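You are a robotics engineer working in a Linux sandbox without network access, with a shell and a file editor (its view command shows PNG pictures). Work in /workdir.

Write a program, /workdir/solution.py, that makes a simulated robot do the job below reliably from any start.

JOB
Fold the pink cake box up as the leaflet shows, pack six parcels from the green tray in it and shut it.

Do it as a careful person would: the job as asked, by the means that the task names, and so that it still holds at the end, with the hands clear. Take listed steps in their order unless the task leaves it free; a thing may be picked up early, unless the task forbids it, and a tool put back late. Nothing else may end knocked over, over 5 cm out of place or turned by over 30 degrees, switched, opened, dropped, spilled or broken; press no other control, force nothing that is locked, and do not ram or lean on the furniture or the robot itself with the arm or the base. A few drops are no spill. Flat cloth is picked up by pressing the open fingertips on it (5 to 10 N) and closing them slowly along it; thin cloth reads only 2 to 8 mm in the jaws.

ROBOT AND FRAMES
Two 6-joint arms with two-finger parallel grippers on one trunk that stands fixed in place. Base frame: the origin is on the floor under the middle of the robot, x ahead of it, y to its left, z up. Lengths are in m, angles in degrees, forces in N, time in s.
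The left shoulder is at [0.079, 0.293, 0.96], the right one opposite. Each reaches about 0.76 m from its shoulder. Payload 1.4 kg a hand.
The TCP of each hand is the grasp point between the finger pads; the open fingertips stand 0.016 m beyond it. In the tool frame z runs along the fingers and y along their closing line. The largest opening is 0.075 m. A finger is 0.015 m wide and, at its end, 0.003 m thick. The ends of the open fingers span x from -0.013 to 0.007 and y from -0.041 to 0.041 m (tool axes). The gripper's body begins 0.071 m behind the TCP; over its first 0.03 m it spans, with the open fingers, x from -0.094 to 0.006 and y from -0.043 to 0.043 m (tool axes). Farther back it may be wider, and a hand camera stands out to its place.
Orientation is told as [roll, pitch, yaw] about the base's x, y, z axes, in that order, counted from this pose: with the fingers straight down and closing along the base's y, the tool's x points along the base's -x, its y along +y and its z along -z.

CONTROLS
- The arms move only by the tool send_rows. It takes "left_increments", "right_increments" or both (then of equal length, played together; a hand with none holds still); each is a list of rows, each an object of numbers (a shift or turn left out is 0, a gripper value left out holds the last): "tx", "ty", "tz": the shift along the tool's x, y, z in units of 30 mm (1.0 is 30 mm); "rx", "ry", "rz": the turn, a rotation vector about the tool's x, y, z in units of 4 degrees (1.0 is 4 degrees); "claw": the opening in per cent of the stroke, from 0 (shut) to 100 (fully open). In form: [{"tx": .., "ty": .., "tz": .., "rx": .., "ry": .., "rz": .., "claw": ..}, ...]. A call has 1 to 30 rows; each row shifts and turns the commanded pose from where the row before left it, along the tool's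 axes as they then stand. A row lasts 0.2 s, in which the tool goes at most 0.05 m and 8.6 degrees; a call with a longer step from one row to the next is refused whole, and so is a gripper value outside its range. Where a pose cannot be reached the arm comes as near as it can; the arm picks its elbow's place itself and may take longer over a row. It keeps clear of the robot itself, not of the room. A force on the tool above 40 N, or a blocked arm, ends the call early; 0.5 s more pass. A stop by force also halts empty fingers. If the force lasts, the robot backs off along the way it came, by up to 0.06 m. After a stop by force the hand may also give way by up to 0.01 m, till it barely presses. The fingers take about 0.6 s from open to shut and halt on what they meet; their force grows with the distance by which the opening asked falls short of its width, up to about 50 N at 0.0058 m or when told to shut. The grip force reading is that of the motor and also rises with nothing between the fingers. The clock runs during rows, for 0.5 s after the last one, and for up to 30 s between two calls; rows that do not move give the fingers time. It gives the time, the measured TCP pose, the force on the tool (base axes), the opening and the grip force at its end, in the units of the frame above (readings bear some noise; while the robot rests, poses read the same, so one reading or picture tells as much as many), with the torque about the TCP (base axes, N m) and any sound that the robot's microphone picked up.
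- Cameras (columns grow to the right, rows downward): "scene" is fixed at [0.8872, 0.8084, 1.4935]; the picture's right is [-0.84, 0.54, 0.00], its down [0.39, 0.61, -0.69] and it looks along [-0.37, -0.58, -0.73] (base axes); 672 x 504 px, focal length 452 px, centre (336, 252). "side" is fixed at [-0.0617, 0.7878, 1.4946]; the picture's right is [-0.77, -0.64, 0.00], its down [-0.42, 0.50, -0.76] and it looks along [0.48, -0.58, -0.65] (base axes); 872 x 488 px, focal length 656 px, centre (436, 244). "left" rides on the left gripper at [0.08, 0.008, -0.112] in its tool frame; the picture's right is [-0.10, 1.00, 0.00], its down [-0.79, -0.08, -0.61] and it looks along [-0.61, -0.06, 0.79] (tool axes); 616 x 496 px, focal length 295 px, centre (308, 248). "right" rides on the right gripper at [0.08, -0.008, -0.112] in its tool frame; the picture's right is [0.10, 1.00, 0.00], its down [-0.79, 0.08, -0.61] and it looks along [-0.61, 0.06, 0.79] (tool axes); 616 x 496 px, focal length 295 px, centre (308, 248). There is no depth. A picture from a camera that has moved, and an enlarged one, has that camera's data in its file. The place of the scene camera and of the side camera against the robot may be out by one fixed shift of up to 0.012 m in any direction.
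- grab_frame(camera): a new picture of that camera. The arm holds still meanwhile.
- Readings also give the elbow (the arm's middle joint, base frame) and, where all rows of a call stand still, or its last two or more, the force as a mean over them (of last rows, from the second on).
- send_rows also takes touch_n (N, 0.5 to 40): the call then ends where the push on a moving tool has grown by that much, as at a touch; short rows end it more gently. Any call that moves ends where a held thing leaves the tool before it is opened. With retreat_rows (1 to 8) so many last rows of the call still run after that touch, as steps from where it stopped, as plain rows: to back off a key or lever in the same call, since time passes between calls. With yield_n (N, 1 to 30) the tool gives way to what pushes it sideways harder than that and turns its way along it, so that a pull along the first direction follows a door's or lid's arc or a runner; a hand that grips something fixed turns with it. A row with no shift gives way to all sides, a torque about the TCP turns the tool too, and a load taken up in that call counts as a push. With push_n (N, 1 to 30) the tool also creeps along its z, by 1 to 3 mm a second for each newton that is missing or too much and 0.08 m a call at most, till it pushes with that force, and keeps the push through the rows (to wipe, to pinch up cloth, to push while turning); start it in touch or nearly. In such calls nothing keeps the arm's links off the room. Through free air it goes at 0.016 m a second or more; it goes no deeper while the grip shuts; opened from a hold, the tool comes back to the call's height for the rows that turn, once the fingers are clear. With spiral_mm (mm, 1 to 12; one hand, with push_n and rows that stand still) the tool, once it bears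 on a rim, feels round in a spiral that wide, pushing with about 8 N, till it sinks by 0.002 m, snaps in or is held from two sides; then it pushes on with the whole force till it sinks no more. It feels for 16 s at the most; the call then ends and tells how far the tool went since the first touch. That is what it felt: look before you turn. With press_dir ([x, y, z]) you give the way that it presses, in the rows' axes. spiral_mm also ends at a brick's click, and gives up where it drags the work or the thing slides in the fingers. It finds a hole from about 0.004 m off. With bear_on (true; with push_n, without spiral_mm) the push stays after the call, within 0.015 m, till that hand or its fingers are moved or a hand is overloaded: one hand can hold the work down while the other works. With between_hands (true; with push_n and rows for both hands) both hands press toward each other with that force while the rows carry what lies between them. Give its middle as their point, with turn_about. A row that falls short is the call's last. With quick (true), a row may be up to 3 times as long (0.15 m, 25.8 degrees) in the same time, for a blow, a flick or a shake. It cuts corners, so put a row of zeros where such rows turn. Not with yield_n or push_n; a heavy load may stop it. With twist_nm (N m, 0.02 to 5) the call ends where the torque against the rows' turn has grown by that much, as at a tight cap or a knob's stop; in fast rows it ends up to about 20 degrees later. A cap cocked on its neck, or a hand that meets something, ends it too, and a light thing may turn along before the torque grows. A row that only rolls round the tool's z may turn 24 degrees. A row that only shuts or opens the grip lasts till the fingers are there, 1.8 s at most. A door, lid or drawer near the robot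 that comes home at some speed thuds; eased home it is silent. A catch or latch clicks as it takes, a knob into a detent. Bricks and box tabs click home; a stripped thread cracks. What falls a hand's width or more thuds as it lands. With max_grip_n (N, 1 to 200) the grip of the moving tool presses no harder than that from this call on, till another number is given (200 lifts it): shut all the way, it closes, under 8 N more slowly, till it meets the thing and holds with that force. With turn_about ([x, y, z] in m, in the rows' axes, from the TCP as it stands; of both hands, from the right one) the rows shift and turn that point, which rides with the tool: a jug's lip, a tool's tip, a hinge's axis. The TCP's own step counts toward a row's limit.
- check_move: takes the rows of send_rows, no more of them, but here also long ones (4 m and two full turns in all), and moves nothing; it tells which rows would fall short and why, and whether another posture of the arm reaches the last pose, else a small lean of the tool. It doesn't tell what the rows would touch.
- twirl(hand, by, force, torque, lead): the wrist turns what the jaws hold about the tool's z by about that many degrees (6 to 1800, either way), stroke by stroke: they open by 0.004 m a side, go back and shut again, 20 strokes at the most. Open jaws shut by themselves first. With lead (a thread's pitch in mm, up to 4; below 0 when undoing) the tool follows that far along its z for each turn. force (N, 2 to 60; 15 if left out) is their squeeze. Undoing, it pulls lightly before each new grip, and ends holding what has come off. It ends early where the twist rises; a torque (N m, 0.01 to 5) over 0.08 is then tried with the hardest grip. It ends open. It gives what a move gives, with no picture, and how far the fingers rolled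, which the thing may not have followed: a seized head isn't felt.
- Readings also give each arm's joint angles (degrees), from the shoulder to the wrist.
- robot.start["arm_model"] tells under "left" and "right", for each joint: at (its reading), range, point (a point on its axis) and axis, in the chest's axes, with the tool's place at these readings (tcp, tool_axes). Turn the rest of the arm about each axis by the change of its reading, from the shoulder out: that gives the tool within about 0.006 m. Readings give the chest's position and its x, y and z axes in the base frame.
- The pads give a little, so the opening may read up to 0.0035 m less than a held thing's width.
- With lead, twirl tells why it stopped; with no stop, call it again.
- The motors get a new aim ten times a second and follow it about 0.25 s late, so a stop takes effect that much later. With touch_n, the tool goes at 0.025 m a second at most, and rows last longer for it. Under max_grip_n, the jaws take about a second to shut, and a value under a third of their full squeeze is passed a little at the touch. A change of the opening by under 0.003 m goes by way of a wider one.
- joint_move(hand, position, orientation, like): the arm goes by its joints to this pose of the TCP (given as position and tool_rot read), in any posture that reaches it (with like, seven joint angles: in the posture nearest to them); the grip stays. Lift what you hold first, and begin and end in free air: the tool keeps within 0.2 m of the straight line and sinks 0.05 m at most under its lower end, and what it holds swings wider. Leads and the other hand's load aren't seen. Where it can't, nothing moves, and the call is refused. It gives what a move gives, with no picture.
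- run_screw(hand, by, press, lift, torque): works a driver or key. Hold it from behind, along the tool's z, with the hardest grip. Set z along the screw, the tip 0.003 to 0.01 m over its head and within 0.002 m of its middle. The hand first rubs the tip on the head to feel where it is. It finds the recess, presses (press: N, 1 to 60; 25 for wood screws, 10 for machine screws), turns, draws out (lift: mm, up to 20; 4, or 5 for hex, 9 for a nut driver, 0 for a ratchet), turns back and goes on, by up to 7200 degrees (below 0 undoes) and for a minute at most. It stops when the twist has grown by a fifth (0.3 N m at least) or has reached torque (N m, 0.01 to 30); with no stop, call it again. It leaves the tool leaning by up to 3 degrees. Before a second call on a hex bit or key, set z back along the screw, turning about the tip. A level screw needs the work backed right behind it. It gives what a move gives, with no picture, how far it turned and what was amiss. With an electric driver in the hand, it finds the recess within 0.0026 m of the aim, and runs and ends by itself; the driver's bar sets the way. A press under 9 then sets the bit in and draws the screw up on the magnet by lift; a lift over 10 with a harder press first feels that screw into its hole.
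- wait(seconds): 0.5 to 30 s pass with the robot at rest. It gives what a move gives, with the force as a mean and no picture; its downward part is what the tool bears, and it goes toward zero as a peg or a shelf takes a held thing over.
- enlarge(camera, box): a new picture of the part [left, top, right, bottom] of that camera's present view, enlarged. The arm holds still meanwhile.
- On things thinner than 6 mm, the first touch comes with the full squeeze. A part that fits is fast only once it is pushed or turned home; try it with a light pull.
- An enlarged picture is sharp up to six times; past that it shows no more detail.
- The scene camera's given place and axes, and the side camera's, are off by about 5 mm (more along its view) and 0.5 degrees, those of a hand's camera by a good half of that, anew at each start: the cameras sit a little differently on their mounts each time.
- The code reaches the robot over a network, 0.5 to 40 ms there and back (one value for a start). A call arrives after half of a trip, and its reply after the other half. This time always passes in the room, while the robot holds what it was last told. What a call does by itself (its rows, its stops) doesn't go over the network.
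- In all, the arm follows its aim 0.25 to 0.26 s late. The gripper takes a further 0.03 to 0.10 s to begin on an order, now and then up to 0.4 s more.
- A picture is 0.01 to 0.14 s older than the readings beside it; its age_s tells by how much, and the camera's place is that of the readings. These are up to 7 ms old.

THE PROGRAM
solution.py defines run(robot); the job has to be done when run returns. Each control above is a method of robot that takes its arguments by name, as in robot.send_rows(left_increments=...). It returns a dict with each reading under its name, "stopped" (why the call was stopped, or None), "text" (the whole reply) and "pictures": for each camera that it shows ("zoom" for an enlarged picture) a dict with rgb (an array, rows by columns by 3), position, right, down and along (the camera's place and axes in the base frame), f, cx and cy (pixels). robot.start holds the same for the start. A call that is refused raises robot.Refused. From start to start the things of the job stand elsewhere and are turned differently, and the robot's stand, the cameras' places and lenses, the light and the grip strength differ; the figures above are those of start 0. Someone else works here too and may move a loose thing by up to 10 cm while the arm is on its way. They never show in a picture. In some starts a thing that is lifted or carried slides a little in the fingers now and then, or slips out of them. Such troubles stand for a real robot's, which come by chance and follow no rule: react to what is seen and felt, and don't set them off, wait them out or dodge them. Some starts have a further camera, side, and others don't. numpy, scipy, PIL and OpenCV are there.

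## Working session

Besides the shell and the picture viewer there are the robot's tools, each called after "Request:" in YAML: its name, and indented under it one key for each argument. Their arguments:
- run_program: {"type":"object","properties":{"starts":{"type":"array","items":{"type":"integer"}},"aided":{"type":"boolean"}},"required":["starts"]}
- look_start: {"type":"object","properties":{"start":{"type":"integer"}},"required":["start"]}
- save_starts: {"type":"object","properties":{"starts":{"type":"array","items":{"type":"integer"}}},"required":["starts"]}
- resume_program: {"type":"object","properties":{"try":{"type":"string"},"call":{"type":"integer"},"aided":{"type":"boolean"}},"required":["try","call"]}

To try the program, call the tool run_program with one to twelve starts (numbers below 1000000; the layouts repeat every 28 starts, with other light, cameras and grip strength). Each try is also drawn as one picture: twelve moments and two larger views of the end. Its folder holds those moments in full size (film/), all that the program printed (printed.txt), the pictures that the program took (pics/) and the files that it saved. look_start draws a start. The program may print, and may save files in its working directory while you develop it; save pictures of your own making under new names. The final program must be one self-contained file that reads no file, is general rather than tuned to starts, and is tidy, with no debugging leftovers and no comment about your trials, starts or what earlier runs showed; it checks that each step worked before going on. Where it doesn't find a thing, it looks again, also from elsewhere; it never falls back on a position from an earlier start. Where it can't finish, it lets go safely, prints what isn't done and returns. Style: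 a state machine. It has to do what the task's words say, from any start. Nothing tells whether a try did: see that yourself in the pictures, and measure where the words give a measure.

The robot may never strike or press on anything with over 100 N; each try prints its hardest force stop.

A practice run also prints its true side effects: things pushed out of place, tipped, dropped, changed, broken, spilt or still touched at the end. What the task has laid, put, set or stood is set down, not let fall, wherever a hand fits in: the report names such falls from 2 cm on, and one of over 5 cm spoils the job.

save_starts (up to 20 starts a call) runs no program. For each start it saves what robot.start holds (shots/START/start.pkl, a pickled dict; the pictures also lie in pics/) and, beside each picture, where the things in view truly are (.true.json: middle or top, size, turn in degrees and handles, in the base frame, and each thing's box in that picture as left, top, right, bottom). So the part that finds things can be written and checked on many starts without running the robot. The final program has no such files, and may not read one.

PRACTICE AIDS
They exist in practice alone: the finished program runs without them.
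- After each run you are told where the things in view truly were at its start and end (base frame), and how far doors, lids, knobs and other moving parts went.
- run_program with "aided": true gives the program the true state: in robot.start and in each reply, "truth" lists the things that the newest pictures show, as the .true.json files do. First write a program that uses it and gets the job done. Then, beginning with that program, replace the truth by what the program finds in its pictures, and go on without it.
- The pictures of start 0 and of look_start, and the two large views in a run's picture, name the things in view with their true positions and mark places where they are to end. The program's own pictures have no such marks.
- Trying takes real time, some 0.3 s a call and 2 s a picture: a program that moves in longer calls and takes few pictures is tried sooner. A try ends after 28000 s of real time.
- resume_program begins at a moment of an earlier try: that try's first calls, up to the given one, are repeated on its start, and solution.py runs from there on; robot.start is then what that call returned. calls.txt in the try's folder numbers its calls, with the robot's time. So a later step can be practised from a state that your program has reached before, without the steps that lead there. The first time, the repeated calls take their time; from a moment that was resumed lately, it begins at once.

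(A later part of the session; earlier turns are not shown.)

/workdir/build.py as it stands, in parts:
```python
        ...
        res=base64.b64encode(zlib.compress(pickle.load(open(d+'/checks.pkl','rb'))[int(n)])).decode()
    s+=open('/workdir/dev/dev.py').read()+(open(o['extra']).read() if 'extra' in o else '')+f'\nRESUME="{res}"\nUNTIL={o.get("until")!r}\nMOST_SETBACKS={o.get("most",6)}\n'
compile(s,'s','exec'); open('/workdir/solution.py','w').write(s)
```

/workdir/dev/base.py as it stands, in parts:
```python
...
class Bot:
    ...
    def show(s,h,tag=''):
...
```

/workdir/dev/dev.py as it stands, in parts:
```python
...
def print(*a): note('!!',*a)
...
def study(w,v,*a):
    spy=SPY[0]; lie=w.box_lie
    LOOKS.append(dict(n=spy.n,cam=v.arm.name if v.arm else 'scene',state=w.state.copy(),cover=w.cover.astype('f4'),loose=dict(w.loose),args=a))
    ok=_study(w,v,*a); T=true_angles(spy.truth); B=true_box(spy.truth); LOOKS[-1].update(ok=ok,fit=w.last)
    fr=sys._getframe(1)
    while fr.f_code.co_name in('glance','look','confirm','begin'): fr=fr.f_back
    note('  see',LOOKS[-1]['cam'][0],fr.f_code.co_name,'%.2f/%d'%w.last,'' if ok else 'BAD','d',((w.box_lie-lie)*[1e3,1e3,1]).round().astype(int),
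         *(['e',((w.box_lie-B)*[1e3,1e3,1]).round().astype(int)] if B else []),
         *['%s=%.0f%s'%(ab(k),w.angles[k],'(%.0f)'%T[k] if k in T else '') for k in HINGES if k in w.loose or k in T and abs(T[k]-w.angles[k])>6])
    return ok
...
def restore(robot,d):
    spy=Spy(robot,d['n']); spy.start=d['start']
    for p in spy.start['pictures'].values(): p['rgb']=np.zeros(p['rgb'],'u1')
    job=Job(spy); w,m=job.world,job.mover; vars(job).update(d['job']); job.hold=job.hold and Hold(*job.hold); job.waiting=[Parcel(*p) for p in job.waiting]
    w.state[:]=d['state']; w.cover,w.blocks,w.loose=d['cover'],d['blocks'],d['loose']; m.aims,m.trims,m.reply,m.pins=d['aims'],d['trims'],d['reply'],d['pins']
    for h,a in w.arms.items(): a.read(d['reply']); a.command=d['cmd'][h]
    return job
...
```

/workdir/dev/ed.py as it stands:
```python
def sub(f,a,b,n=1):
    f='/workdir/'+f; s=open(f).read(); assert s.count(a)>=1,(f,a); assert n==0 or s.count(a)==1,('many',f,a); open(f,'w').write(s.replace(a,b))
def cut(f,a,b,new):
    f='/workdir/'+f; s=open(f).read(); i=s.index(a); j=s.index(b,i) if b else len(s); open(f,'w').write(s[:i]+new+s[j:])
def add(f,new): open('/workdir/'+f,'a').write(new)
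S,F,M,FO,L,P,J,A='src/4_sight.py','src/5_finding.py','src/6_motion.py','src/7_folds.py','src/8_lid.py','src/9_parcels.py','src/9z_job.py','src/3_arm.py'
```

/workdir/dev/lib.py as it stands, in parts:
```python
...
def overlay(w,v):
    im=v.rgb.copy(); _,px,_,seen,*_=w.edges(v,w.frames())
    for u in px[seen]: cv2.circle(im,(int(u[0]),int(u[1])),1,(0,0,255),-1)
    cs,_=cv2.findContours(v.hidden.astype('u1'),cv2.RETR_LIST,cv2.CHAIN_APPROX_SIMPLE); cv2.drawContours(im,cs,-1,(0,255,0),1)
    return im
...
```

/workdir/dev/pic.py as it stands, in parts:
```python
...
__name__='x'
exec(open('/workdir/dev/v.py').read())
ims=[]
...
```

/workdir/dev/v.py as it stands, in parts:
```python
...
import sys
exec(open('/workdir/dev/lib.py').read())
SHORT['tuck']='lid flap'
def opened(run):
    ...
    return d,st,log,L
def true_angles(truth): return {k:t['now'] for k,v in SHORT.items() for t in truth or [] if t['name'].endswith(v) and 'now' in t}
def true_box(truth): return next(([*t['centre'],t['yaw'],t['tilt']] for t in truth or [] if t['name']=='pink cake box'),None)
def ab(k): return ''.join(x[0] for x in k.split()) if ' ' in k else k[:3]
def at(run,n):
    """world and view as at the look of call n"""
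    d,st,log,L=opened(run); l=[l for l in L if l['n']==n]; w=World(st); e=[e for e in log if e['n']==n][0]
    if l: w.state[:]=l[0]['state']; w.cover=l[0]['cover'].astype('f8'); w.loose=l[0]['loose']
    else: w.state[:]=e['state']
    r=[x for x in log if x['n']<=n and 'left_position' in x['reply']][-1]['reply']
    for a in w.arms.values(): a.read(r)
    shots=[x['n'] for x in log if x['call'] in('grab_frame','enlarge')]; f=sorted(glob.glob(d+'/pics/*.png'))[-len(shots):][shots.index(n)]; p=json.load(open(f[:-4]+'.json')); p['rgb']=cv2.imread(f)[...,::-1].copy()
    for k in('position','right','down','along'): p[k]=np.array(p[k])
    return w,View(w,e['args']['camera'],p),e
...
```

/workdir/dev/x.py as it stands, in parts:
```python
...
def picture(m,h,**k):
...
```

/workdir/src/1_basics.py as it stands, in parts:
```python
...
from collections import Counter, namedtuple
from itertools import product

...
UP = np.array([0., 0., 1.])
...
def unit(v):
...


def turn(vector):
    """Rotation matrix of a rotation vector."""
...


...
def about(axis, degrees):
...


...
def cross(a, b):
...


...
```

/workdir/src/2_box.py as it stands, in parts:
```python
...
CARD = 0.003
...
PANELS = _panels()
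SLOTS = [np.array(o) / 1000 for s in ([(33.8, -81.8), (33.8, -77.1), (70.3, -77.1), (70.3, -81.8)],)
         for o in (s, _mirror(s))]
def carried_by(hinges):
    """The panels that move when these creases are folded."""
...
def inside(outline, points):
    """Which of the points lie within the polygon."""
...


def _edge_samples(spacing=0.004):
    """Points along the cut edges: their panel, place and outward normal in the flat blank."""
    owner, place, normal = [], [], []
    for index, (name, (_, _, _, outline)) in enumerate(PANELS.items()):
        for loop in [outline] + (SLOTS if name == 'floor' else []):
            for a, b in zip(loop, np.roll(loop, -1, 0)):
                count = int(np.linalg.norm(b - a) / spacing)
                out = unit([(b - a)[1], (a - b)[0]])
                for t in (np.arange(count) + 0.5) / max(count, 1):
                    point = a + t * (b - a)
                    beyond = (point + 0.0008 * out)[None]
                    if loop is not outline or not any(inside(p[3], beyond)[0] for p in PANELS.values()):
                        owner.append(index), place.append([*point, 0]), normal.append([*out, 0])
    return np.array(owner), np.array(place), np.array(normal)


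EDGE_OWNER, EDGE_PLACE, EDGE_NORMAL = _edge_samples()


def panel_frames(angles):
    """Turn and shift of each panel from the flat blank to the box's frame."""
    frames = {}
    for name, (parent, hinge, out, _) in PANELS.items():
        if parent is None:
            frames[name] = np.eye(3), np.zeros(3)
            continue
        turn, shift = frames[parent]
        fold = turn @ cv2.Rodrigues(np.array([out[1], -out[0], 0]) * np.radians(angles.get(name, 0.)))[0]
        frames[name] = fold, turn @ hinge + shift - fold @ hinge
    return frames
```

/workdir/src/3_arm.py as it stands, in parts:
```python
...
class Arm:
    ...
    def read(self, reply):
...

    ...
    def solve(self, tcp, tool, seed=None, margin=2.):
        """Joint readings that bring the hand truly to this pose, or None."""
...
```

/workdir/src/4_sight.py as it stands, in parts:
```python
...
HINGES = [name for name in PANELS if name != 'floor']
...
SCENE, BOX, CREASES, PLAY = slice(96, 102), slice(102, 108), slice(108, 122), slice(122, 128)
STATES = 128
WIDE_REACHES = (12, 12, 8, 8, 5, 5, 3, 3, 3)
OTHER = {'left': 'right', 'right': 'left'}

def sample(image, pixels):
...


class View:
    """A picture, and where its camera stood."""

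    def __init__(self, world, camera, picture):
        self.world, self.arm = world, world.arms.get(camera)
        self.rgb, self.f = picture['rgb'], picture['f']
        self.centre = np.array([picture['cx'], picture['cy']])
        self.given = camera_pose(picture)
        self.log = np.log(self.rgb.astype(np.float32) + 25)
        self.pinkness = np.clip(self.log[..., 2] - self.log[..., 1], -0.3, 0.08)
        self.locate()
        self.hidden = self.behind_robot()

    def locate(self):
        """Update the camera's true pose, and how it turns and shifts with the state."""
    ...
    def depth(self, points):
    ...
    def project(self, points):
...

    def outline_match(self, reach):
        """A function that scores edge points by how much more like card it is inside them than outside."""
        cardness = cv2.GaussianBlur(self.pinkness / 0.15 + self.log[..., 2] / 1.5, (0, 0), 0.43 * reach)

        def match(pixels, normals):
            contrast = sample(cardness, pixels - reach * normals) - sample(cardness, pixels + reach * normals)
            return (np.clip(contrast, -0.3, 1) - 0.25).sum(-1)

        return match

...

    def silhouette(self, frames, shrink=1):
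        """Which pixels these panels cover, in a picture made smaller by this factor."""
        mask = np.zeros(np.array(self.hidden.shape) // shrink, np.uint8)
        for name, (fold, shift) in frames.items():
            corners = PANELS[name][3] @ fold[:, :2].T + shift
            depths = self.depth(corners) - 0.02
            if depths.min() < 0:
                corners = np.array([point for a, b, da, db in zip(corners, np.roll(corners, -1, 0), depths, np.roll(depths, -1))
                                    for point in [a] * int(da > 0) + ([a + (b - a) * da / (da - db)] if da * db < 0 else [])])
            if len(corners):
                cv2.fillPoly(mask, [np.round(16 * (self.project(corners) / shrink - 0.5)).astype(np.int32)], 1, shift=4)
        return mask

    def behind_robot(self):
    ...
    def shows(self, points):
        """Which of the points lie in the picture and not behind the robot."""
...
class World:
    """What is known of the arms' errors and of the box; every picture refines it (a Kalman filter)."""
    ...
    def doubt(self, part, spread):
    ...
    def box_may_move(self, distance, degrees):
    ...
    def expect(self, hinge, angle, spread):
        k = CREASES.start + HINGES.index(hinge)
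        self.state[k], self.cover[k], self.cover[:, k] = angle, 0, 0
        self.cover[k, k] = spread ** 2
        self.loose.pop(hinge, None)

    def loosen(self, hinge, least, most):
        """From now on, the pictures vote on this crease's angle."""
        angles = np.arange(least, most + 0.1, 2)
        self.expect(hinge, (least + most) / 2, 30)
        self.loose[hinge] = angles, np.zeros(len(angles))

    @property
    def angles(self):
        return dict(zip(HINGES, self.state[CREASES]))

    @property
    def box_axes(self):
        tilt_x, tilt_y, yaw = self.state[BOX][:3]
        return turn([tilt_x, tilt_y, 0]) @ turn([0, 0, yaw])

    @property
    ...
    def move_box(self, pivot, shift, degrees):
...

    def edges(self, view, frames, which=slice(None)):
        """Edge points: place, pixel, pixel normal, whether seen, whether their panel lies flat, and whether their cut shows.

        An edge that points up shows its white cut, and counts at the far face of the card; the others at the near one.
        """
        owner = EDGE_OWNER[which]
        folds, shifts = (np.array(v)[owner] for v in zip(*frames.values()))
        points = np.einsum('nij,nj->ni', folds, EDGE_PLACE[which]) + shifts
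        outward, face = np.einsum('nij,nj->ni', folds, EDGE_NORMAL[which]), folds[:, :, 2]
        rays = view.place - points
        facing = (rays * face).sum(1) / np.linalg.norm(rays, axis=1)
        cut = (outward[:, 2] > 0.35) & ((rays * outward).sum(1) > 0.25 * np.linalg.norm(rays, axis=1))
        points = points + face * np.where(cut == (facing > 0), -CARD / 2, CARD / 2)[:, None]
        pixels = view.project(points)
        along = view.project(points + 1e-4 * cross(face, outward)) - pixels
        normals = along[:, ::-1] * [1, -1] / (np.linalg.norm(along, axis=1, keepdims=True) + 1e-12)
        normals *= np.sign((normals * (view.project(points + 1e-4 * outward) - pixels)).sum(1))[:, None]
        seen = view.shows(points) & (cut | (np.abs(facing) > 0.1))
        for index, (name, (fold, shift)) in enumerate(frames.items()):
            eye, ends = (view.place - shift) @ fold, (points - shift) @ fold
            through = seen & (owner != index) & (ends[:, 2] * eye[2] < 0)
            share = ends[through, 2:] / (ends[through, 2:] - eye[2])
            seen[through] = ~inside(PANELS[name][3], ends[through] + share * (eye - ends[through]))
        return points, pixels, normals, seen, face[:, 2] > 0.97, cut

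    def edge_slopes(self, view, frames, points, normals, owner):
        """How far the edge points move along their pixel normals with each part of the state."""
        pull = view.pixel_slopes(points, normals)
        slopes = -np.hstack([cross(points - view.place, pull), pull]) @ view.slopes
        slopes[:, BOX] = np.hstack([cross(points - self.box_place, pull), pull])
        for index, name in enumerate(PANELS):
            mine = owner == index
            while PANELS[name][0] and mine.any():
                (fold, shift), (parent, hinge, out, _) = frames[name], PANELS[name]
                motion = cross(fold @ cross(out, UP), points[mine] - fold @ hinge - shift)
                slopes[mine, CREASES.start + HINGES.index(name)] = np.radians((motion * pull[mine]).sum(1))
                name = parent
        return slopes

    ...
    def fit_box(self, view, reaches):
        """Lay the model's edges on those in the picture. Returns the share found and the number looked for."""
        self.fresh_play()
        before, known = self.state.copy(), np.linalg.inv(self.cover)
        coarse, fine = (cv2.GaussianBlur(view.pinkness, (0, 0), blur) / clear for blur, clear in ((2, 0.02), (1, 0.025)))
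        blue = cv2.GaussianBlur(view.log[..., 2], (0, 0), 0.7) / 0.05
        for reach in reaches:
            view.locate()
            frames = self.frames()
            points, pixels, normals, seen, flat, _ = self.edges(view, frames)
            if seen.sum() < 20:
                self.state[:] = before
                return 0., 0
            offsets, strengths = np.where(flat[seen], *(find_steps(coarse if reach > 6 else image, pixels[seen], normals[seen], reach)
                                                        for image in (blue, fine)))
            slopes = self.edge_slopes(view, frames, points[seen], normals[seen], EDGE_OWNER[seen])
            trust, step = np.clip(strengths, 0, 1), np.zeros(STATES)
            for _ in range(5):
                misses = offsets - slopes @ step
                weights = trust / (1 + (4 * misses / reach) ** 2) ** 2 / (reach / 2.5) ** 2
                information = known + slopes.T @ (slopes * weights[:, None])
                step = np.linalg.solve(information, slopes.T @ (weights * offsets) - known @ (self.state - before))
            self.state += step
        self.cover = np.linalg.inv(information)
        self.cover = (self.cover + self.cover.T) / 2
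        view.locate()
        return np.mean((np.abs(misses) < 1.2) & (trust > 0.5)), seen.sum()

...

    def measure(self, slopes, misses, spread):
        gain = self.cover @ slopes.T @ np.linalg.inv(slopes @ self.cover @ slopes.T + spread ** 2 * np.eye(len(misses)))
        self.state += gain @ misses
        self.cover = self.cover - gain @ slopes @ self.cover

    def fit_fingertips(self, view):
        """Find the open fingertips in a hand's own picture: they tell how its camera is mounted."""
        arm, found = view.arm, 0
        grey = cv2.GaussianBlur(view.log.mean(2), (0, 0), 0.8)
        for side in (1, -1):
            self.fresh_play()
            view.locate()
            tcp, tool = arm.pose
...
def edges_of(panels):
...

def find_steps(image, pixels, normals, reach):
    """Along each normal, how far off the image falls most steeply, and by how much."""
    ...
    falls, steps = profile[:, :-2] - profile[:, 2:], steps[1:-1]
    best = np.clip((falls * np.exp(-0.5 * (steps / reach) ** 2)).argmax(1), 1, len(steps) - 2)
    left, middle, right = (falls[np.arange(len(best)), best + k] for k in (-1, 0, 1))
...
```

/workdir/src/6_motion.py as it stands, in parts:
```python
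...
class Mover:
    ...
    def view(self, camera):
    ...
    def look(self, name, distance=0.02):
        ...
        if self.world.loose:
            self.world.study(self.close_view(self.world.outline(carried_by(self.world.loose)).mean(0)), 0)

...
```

```bash
cd /workdir && cp -r src bak/src_0935 && python3 - <<'E'
exec(open('/workdir/dev/ed.py').read())
B='src/2_box.py'
cut(B,"def _edge_samples","def panel_frames",'''def _edge_samples(spacing=0.004):
    """Points round the panels: their panel, place and outward normal in the flat blank, and the kind of edge."""
    samples = []
    for index, (name, (_, _, _, outline)) in enumerate(PANELS.items()):
        for loop in [outline] + (SLOTS if name == 'floor' else []):
            for a, b in zip(loop, np.roll(loop, -1, 0)):
                count = int(np.linalg.norm(b - a) / spacing)
                out = unit([(b - a)[1], (a - b)[0]])
                for k in range(count):
                    point = a + (k + 0.5) / count * (b - a)
                    creased = any(inside(panel[3], (point + 0.0008 * out)[None])[0] for panel in PANELS.values())
                    kind = 'slot' if loop is not outline else 'crease' if creased else 'cut'
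                    if kind != 'crease' or k % 2:
                        samples.append((index, [*point, 0], [*out, 0], kind))
    return map(np.array, zip(*samples))


EDGE_OWNER, EDGE_PLACE, EDGE_NORMAL, EDGE_KIND = _edge_samples()


''')
sub(S,'''        self.locate()
        self.hidden = self.behind_robot()
''','''        self.magenta = self.log @ np.float32([1, -2, 1])
        self.locate()
        self.hidden = self.behind_robot()
''')
cut(S,"    def outline_match","    def silhouette",'''    @cached_property
    def bands(self):
        """How much each pixel looks like the grey cut edge of the card, seen against more card."""
        magenta = np.clip(self.magenta, -0.05, 0.35)
        return (blurred(magenta, 5) - blurred(magenta, 1.5)) / 0.05

    def edge_match(self, reach):
        """A function that scores edge points: by the band there, or by how much more like card it is inside than outside."""
        cardness = blurred(self.pinkness / 0.2 + self.log[..., 2] / 2 + np.clip(self.magenta, -0.15, 0.25) / 0.6, 0.43 * reach)
        bands = cv2.dilate(self.bands, np.ones((int(reach) // 2 * 2 + 1,) * 2))

        def match(pixels, normals, banded):
            contrast = sample(cardness, pixels - reach * normals) - sample(cardness, pixels + reach * normals)
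            return (np.clip(np.where(banded, sample(bands, pixels), contrast), -0.1, 1) - 0.3).sum(-1)

        return match

    def area_match(self, shrink=4):
        """A function that scores panels by the pink, less the other colours, that they cover (in pixels)."""
        pink = np.clip((blurred(self.magenta, 1.5) - 0.08) / 0.1, -1, 1)
        pink[self.hidden | (self.rgb[..., 1] > 245) | (self.magenta < -0.45)] = 0
        height, width = np.array(pink.shape) // shrink
        pink = cv2.resize(pink[:height * shrink, :width * shrink], (width, height), interpolation=cv2.INTER_AREA)
        return lambda frames: shrink ** 2 * (pink * self.silhouette(frames, shrink)).sum()

''')
sub(S,'''class View:''','''def blurred(image, width):
    return cv2.GaussianBlur(image, (0, 0), width)


class View:''')
sub('src/1_basics.py',"from itertools import product","from functools import cached_property\nfrom itertools import product")
cut(S,"    def edges(self","    def edge_slopes",'''    def edges(self, view, frames, which=None):
        """Those of the edge points that the view should show.

        Against the table an edge is an outline: one that points up shows its white cut, and counts at the far face of
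        the card, the others at the near one. Against more card, only the band of a cut edge is to be seen.
        """
        index = np.arange(len(EDGE_OWNER)) if which is None else np.flatnonzero(which)
        owner, kind = EDGE_OWNER[index], EDGE_KIND[index]
        folds, shifts = (np.array(v)[owner] for v in zip(*frames.values()))
        points = np.einsum('nij,nj->ni', folds, EDGE_PLACE[index]) + shifts
        outward, face = np.einsum('nij,nj->ni', folds, EDGE_NORMAL[index]), folds[:, :, 2]
        rays = (view.place - points) / np.linalg.norm(view.place - points, axis=1, keepdims=True)
        facing = (rays * face).sum(1)
        cut = (outward[:, 2] > 0.35) & ((rays * outward).sum(1) > 0.25)
        pixels = view.project(points)
        along = view.project(points + 1e-4 * cross(face, outward)) - pixels
        normals = along[:, ::-1] * [1, -1] / (np.linalg.norm(along, axis=1, keepdims=True) + 1e-12)
        normals *= np.where((normals * (view.project(points + 1e-4 * outward) - pixels)).sum(1) < 0, -1, 1)[:, None]
        card = view.silhouette(frames)
        beyond, within = (sample(card, np.clip(pixels + side * normals, -9, 9999))[0] > 0 for side in (4, -4))
        banded = cut & (kind == 'cut') & beyond & within
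        points = points + face * (np.where(cut == (facing > 0), -CARD / 2, CARD / 2) * ~banded)[:, None]
        seen = view.shows(points) & (banded | (~beyond | (kind == 'slot')) & (np.abs(facing) > 0.1))
        for k, (name, (fold, shift)) in enumerate(frames.items()):
            eye, ends = (view.place - shift) @ fold, (points - shift) @ fold
            through = seen & (owner != k) & (ends[:, 2] * eye[2] < 0)
            if through.any():
                share = ends[through, 2:] / (ends[through, 2:] - eye[2])
                seen[through] = ~inside(PANELS[name][3], ends[through] + share * (eye - ends[through]))
        return Edges(owner[seen], points[seen], view.project(points[seen]), normals[seen], face[seen, 2] > 0.97, cut[seen], banded[seen])

''')
sub(S,"OTHER = {","Edges = namedtuple('Edges', 'owner points pixels normals flat cut banded')\nOTHER = {")
cut(S,"        coarse, fine = (cv2.GaussianBlur(view.pinkness","    def measure(",'''        coarse, fine = blurred(view.pinkness, 2) / 0.02, blurred(view.pinkness, 1) / 0.025
        blue, magenta = blurred(view.log[..., 2], 0.7) / 0.05, blurred(np.clip(view.magenta, -0.2, 0.3), 1) / 0.04
        for reach in reaches:
            view.locate()
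            frames = self.frames()
            edges = self.edges(view, frames)
            if len(edges.points) < 20:
                self.state[:] = before
                return 0., len(edges.points)
            offsets, strengths = np.select(
                [edges.banded, edges.flat, edges.cut, True],
                [find_steps(image, edges.pixels, edges.normals, reach, image is view.bands)
                 for image in (view.bands, *((coarse, coarse) if reach > 6 else (blue, fine)), magenta)])
            slopes = self.edge_slopes(view, frames, edges.points, edges.normals, edges.owner)
            trust, step = np.clip(strengths, 0, 1), np.zeros(STATES)
            for _ in range(5):
                misses = offsets - slopes @ step
                weights = trust / (1 + (4 * misses / reach) ** 2) ** 2 / (reach / 2.5) ** 2
                information = known + slopes.T @ (slopes * weights[:, None])
                step = np.linalg.solve(information, slopes.T @ (weights * offsets) - known @ (self.state - before))
            self.state += step
        self.cover = np.linalg.inv(information)
        self.cover = (self.cover + self.cover.T) / 2
        view.locate()
        return np.mean((np.abs(misses) < 1.2 + 0.0003 * view.f / view.depth(edges.points)) & (trust > 0.5)), len(misses)

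    def search_place(self, view, distance, degrees):
        """Try places and turns of the box for the best match with the picture."""
        edges = self.edges(view, self.frames(), ~edges_of(carried_by(self.unseen())))
        if len(edges.points) < 20:
            return
        points, normals, banded = (v[::1 + len(v) // 150] for v in (edges.points, edges.normals, edges.banded))
        match = view.edge_match(max(3, 0.09 * distance * view.f / np.median(view.depth(points))))
        steps, middle, best = np.linspace(-distance, distance, 21), points.mean(0), (-np.inf,)
        shifts = np.stack(np.meshgrid(steps, steps, [0.]), -1).reshape(-1, 3)
        for yaw in np.linspace(-degrees, degrees, 11):
            turned = middle + (points - middle) @ about(UP, yaw).T
            scores = (match(view.project(turned + shifts[:, None]), normals, banded)
                      - 8 * np.linalg.norm(shifts, axis=1) / distance - 8 * abs(yaw) / degrees)
            if scores.max() > best[0]:
                best = scores.max(), shifts[scores.argmax()], yaw
        self.move_box(middle, *best[1:])
        self.box_may_move(0.004, 1.5)

    def unseen(self):
        return [hinge for hinges, (_, votes) in self.loose.items() if not votes.any() for hinge in hinges]

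    def search_creases(self, view):
        """Add the picture's votes for the angles of the loose creases."""
        edge_match, area_match, unseen = view.edge_match(3), view.area_match(), self.unseen()
        for hinges, (options, votes) in list(self.loose.items()):
            mine, votes = edges_of(carried_by(hinges)), votes.copy()
            scale = (np.median(view.depth(self.outline(carried_by(hinges)))) / view.f) ** 2 / 6e-5
            for k, option in enumerate(options):
                frames = self.frames({**self.angles, **dict(zip(hinges, option))})
                edges = self.edges(view, frames, mine)
                votes[k] += scale * area_match(frames) + (edge_match(edges.pixels, edges.normals, edges.banded)[0] if len(edges.pixels) else 0)
            if np.ptp(votes) > 3:
                best = options[votes.argmax()]
                if hinges[0] in unseen or np.abs(best - [self.angles[hinge] for hinge in hinges]).max() > 5:
                    for hinge, angle in zip(hinges, best):
                        self.expect(hinge, angle, 4)
                self.loose[hinges] = options, votes - votes.max()

    def study(self, view, distance=0.02, reaches=(8, 5, 5, 3, 3, 3), askew=0):
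        """Learn from a picture if it shows the box within this distance of where it was. Returns whether it does."""
        before = self.state.copy(), self.cover.copy(), dict(self.loose)
        self.doubt(CREASES, [0.5] * len(HINGES))
        if askew:
            self.aim_roughly(view, askew)
        if distance > 0.02:
            self.search_place(view, distance, 200 * distance)
        if distance:
            self.search_place(view, 0.02, 5)
        self.search_creases(view)
        share, count = self.fit_box(view, reaches)
        if share > 0.38 and count > 30:
            return True
        self.state[:], self.cover, self.loose = before
        view.locate()
        return False

    def aim_roughly(self, view, degrees):
        """Turn a camera of uncertain aim till the card's outline falls on pink."""
        pinkness, edges = blurred(view.pinkness, 2.5), self.edges(view, self.frames())
        rays = np.column_stack([(edges.pixels - view.centre) / view.f, np.ones(len(edges.pixels))])
        steps = np.radians(np.arange(-degrees, degrees + 0.1))

        def score(change):
            turned = rays @ turn(change)
            moved = view.centre + view.f * turned[:, :2] / turned[:, 2:]
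            return (sample(pinkness, moved - 4 * edges.normals) - sample(pinkness, moved + 4 * edges.normals)).sum()

        if len(rays) > 20:
            best = max(((a, b, c) for a in steps for b in steps for c in np.radians([-3, 0, 3])), key=score)
            self.measure(view.slopes[:3], view.axes @ best, np.radians(1.5))
            view.locate()

''')
sub(S,"grey = cv2.GaussianBlur(view.log.mean(2), (0, 0), 0.8)","grey = blurred(view.log.mean(2), 0.8)")
cut(S,"def find_steps","    best = np.clip((falls",'''def find_steps(image, pixels, normals, reach, peaks=False):
    """Along each normal, how far off the image falls most steeply (or peaks), and by how much."""
    steps = np.arange(-reach, reach + 0.1, 0.5)
    profile = sample(image, pixels[:, None] + steps[:, None] * normals[:, None])
    falls, steps = profile[:, 1:-1] if peaks else profile[:, :-2] - profile[:, 2:], steps[1:-1]
''')
cut(S,"        self.loose.pop(hinge, None)","    @property\n    def angles",'''        self.loose = {hinges: ballot for hinges, ballot in self.loose.items() if hinge not in hinges}

    def loosen(self, **angles):
        """From now on, the pictures vote on which of these angles, taken together, these creases have."""
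        options = np.array(list(product(*angles.values())), float)
        for hinge, choices in angles.items():
            self.expect(hinge, np.median(choices), 30)
        self.loose[tuple(angles)] = options, np.zeros(len(options))

''')
sub(S,'''    def loosen(self, **angles):
        """From now on, the pictures vote on which of these angles, taken together, these creases have."""
        options = np.array(list(product(*angles.values())), float)
        for hinge, choices in angles.items():
            self.expect(hinge, np.median(choices), 30)
        self.loose[tuple(angles)] = options, np.zeros(len(options))
''','''    def loosen(self, hinge, least, most):
        self.loosen_together([hinge], np.arange(least, most + 0.1, 2)[:, None])

    def loosen_together(self, hinges, options):
        """From now on, the pictures vote on which of these sets of angles the creases have."""
        options = np.array(options, float)
        for hinge, angles in zip(hinges, options.T):
            self.expect(hinge, np.median(angles), 30)
        self.loose[tuple(hinges)] = options, np.zeros(len(options))
''')
sub(M,"carried_by(self.world.loose)","carried_by(sum(self.world.loose, ()))")
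sub('dev/lib.py',"_,px,_,seen,*_=w.edges(v,w.frames())\n    for u in px[seen]: cv2.circle(im,(int(u[0]),int(u[1])),1,(0,0,255),-1)","E=w.edges(v,w.frames())\n    for u,b in zip(E.pixels,E.banded): cv2.circle(im,(int(u[0]),int(u[1])),1,(0,255,255) if b else (0,0,255),-1)")
sub('dev/dev.py',"if k in w.loose or k in T","if k in sum(w.loose,()) or k in T")
sub('dev/v.py',"w.loose=l[0]['loose']","w.loose={(h,) if isinstance(h,str) else h:(a.reshape(len(a),-1),b) for h,(a,b) in l[0]['loose'].items()}")
sub('dev/dev.py',"w.cover,w.blocks,w.loose=d['cover'],d['blocks'],d['loose'];","w.cover,w.blocks=d['cover'],d['blocks']; w.loose={h:b for h,b in d['loose'].items() if not isinstance(h,str)};")
E
cat > dev/revision.py <<'E'
"""revision.py run [n0 n1 step]: study every stored look again, from the state before it"""
import os; os.environ['OMP_NUM_THREADS']=os.environ['OPENBLAS_NUM_THREADS']='1'
__name__='x'
exec(open('/workdir/dev/v.py').read()); cv2.setNumThreads(1)
import functools; opened=functools.cache(opened)
_fit=World.fit_box
def fit(w,v,r): w.last=_fit(w,v,r); return w.last
World.fit_box=fit
def truths(log):
    T={}; B=None; out={}
    for e in log:
        t=e['reply'].get('truth'); T={**T,**true_angles(t)}; B=true_box(t) or B; out[e['n']]=(T,B,true_angles(t) if t else None)
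    return out
if len(sys.argv)>1:
  run=sys.argv[1]; a=[int(x) for x in sys.argv[2:]] or [1,9999,1]; d,st,log,L=opened(run); TR=truths(log); seen=set(); R=[]
  for l in [l for l in L if a[0]<=l['n']<=a[1]][::a[2]]:
    if l['n'] in seen: continue
    seen.add(l['n']); w,v,e=at(run,l['n']); T,B,_=TR[l['n']]; lie=w.box_lie
    w.loose={h:(o,b*0) for h,(o,b) in w.loose.items()} if l['cam']!='scene' else {}
    lo=sum(w.loose,()); t=time.process_time(); w.study(v,*l['args']); t=time.process_time()-t
    print(l['n'],l['cam'][0],[x[0] for x in e['where'] if x[0] not in('call','view','glance','look','confirm','begin','close_view','peer')][0][:10],'%.2f/%d'%l['fit'],'> %.2f/%d'%w.last,'d',((w.box_lie-lie)*[1e3,1e3,1]).round().astype(int),'e',((w.box_lie-[*B[:2],B[3]])*[1e3,1e3,1]).round().astype(int),*['%s=%.0f(%.0f)'%(ab(h),w.angles[h],T.get(h,0)) for h in HINGES if h in lo or abs(w.angles[h]-T.get(h,0))>8],'%.1fs'%t,flush=True)
E
(python3 dev/revision.py 070_start4 1 419 4 > /tmp/r4.txt 2>&1 &) ; python3 dev/revision.py 070_start5 1 700 7; sleep 3; cat /tmp/r4.txt
```

```text
4 l calibrate 0.98/465 > 0.98/364 d [-5  5  0] e [ 1 -1  1] 0.1s
27 r calibrate 1.00/258 > 0.99/201 d [-1 -1  0] e [-7  0  1] 0.1s
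65 l look_acros 0.83/162 > 0.87/136 d [3 4 1] e [-9  2  1] nea=20(18) 0.1s
95 s look_acros 0.77/330 > 0.82/251 d [ 1 -1  0] e [-6 -1  0] 0.0s
131 r pin 0.89/208 > 0.89/180 d [ 3 -1  0] e [-3 -1  1] 0.1s
168 s look_acros 0.65/323 > 0.88/307 d [0 1 0] e [-6  0  1] 0.0s
205 l look_acros 0.74/164 > 0.85/154 d [-11   2  -1] e [-7 -1  1] far=33(25) 0.1s
235 s look_acros 0.74/299 > 0.69/242 d [-1  0  0] e [-7  0  1] 0.0s
272 s look_acros 0.64/385 > 0.75/285 d [0 0 0] e [-7  0  0] 0.0s
307 r pin 0.78/327 > 0.82/319 d [ 3 -1 -1] e [-2 -1  0] 0.1s
345 l turn_ear 0.84/196 > 0.93/149 d [-2  2  1] e [-6  0  1] fbe=-11(-11) 0.1s
385 s look_acros 0.51/250 > 0.74/184 d [1 0 0] e [-8 -1  0] inn=16(6) 0.0s
420 l roll_front 0.38/125 > 0.93/122 d [ 2 -2  0] e [-6 -2  0] rim=86(64) 0.1s
474 l nip 0.95/82 > 0.98/84 d [-1  0  0] e [-7  0  0] nw=6(6) 0.1s
514 l look_acros 0.97/115 > 1.00/115 d [-1  0  0] e [-8  2  0] nw=90(90) 0.1s
541 s look_acros 0.53/278 > 0.81/204 d [0 0 0] e [-7 -1  0] 0.0s
571 l nip 0.66/98 > 0.89/89 d [-1 -1  0] e [-7  0  0] tuc=7(9) 0.1s
612 l look_acros 0.72/158 > 0.95/104 d [0 1 0] e [-8 -1  1] tuc=50(50) 0.1s
672 l put_parcel 0.22/158 > 0.40/110 d [ 0 -8  0] e [-6  0  0] bac=57(42) 0.1s
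690 l find_box 0.42/224 > 0.67/141 d [-2 -8  0] e [-6 -2  0] bac=56(42) 0.1s
4 l calibrate 0.86/464 > 0.85/376 d [7 3 0] e [ 8 -4  0] 0.1s
17 r calibrate 0.98/373 > 0.99/296 d [-5 -2  0] e [ 3 -2 -1] 0.1s
33 l pin 0.88/169 > 0.86/146 d [3 1 0] e [ 4 -4 -1] 0.1s
50 s look_acros 0.85/260 > 0.71/197 d [-1 -1  0] e [ 3 -3 -1] 0.0s
67 l nip 0.85/175 > 0.95/105 d [ 0 -2  0] e [ 3 -5 -1] nea=35(33) 0.1s
93 l look_acros 0.67/259 > 0.70/184 d [8 3 0] e [ 3 -3  0] nea=52(50) 0.1s
113 l look_acros 0.79/197 > 0.80/148 d [-1  2  0] e [ 2 -5  0] nea=87(85) 0.1s
134 l look_acros 0.76/201 > 0.75/157 d [-1  1  0] e [ 2 -4  0] nea=90(88) 0.1s
149 l nip 0.84/158 > 0.85/130 d [0 1 0] e [ 4 -4 -1] 0.1s
172 l look_acros 0.83/179 > 0.83/168 d [-7  0 -1] e [ 5 -5 -1] far=31(24) 0.1s
190 l look_acros 0.76/176 > 0.77/168 d [-12   4  -1] e [ 3 -4  0] far=17(25) 0.1s
205 s look_acros 0.77/314 > 0.91/259 d [0 1 0] e [ 3 -3  0] 0.0s
224 r pin 0.71/267 > 0.91/217 d [-2  1  0] e [ 1 -3  0] 0.1s
245 r pin 0.78/275 > 0.91/246 d [-1  0  0] e [ 2 -3 -1] far=86(84) 0.1s
264 l slide_box 0.81/216 > 0.92/181 d [-1  0  0] e [ 3 -3 -1] ffe=-7(-16) 0.1s
290 l turn_ear 0.68/246 > 0.96/256 d [-1  0  0] e [ 3 -5 -1] nfe=90(89) 0.2s
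313 r pin 0.57/122 > 0.79/117 d [-2 -1  0] e [ 1 -5 -1] 0.1s
333 l turn_ear 0.84/154 > 0.94/104 d [2 3 0] e [ 5 -3 -1] nbe=-0(-13) 0.1s
357 s look_acros 0.38/200 > 0.78/166 d [ 1 -1  0] e [ 3 -6 -1] inn=19(10) 0.0s
375 s lift_front 0.20/111 > 0.55/73 d [0 1 0] e [ 4 -7  0] 0.0s
419 l latch 0.31/167 > 0.84/171 d [ 9 -1  0] e [ 4 -5 -1] 0.1s
```

```bash
cd /workdir && ls && wc -l src/*
```

```text
b
bak
build.py
dev
dry.txt
p
pics
rect.py
runs
sheet.py
shots
solution.py
src
start0
    68 src/1_basics.py
    92 src/2_box.py
   209 src/3_arm.py
   448 src/4_sight.py
   109 src/5_finding.py
   316 src/6_motion.py
   570 src/7_folds.py
   187 src/8_lid.py
    92 src/9_parcels.py
   339 src/9z_job.py
  2430 total
## Context 9 (06:55)
Design: canonical fold pose; LEFT arm always places parcels, right only relays to table in front of the box; hover look before every op; summed angle profiles (hand + scene zoom).
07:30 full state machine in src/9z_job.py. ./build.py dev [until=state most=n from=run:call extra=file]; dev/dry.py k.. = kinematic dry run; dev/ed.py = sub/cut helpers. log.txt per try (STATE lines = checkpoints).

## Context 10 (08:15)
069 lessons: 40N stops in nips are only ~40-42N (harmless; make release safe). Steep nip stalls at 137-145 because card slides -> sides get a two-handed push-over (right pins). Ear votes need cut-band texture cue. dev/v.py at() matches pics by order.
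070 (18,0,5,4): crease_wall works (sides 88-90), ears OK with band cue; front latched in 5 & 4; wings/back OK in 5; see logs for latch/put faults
```

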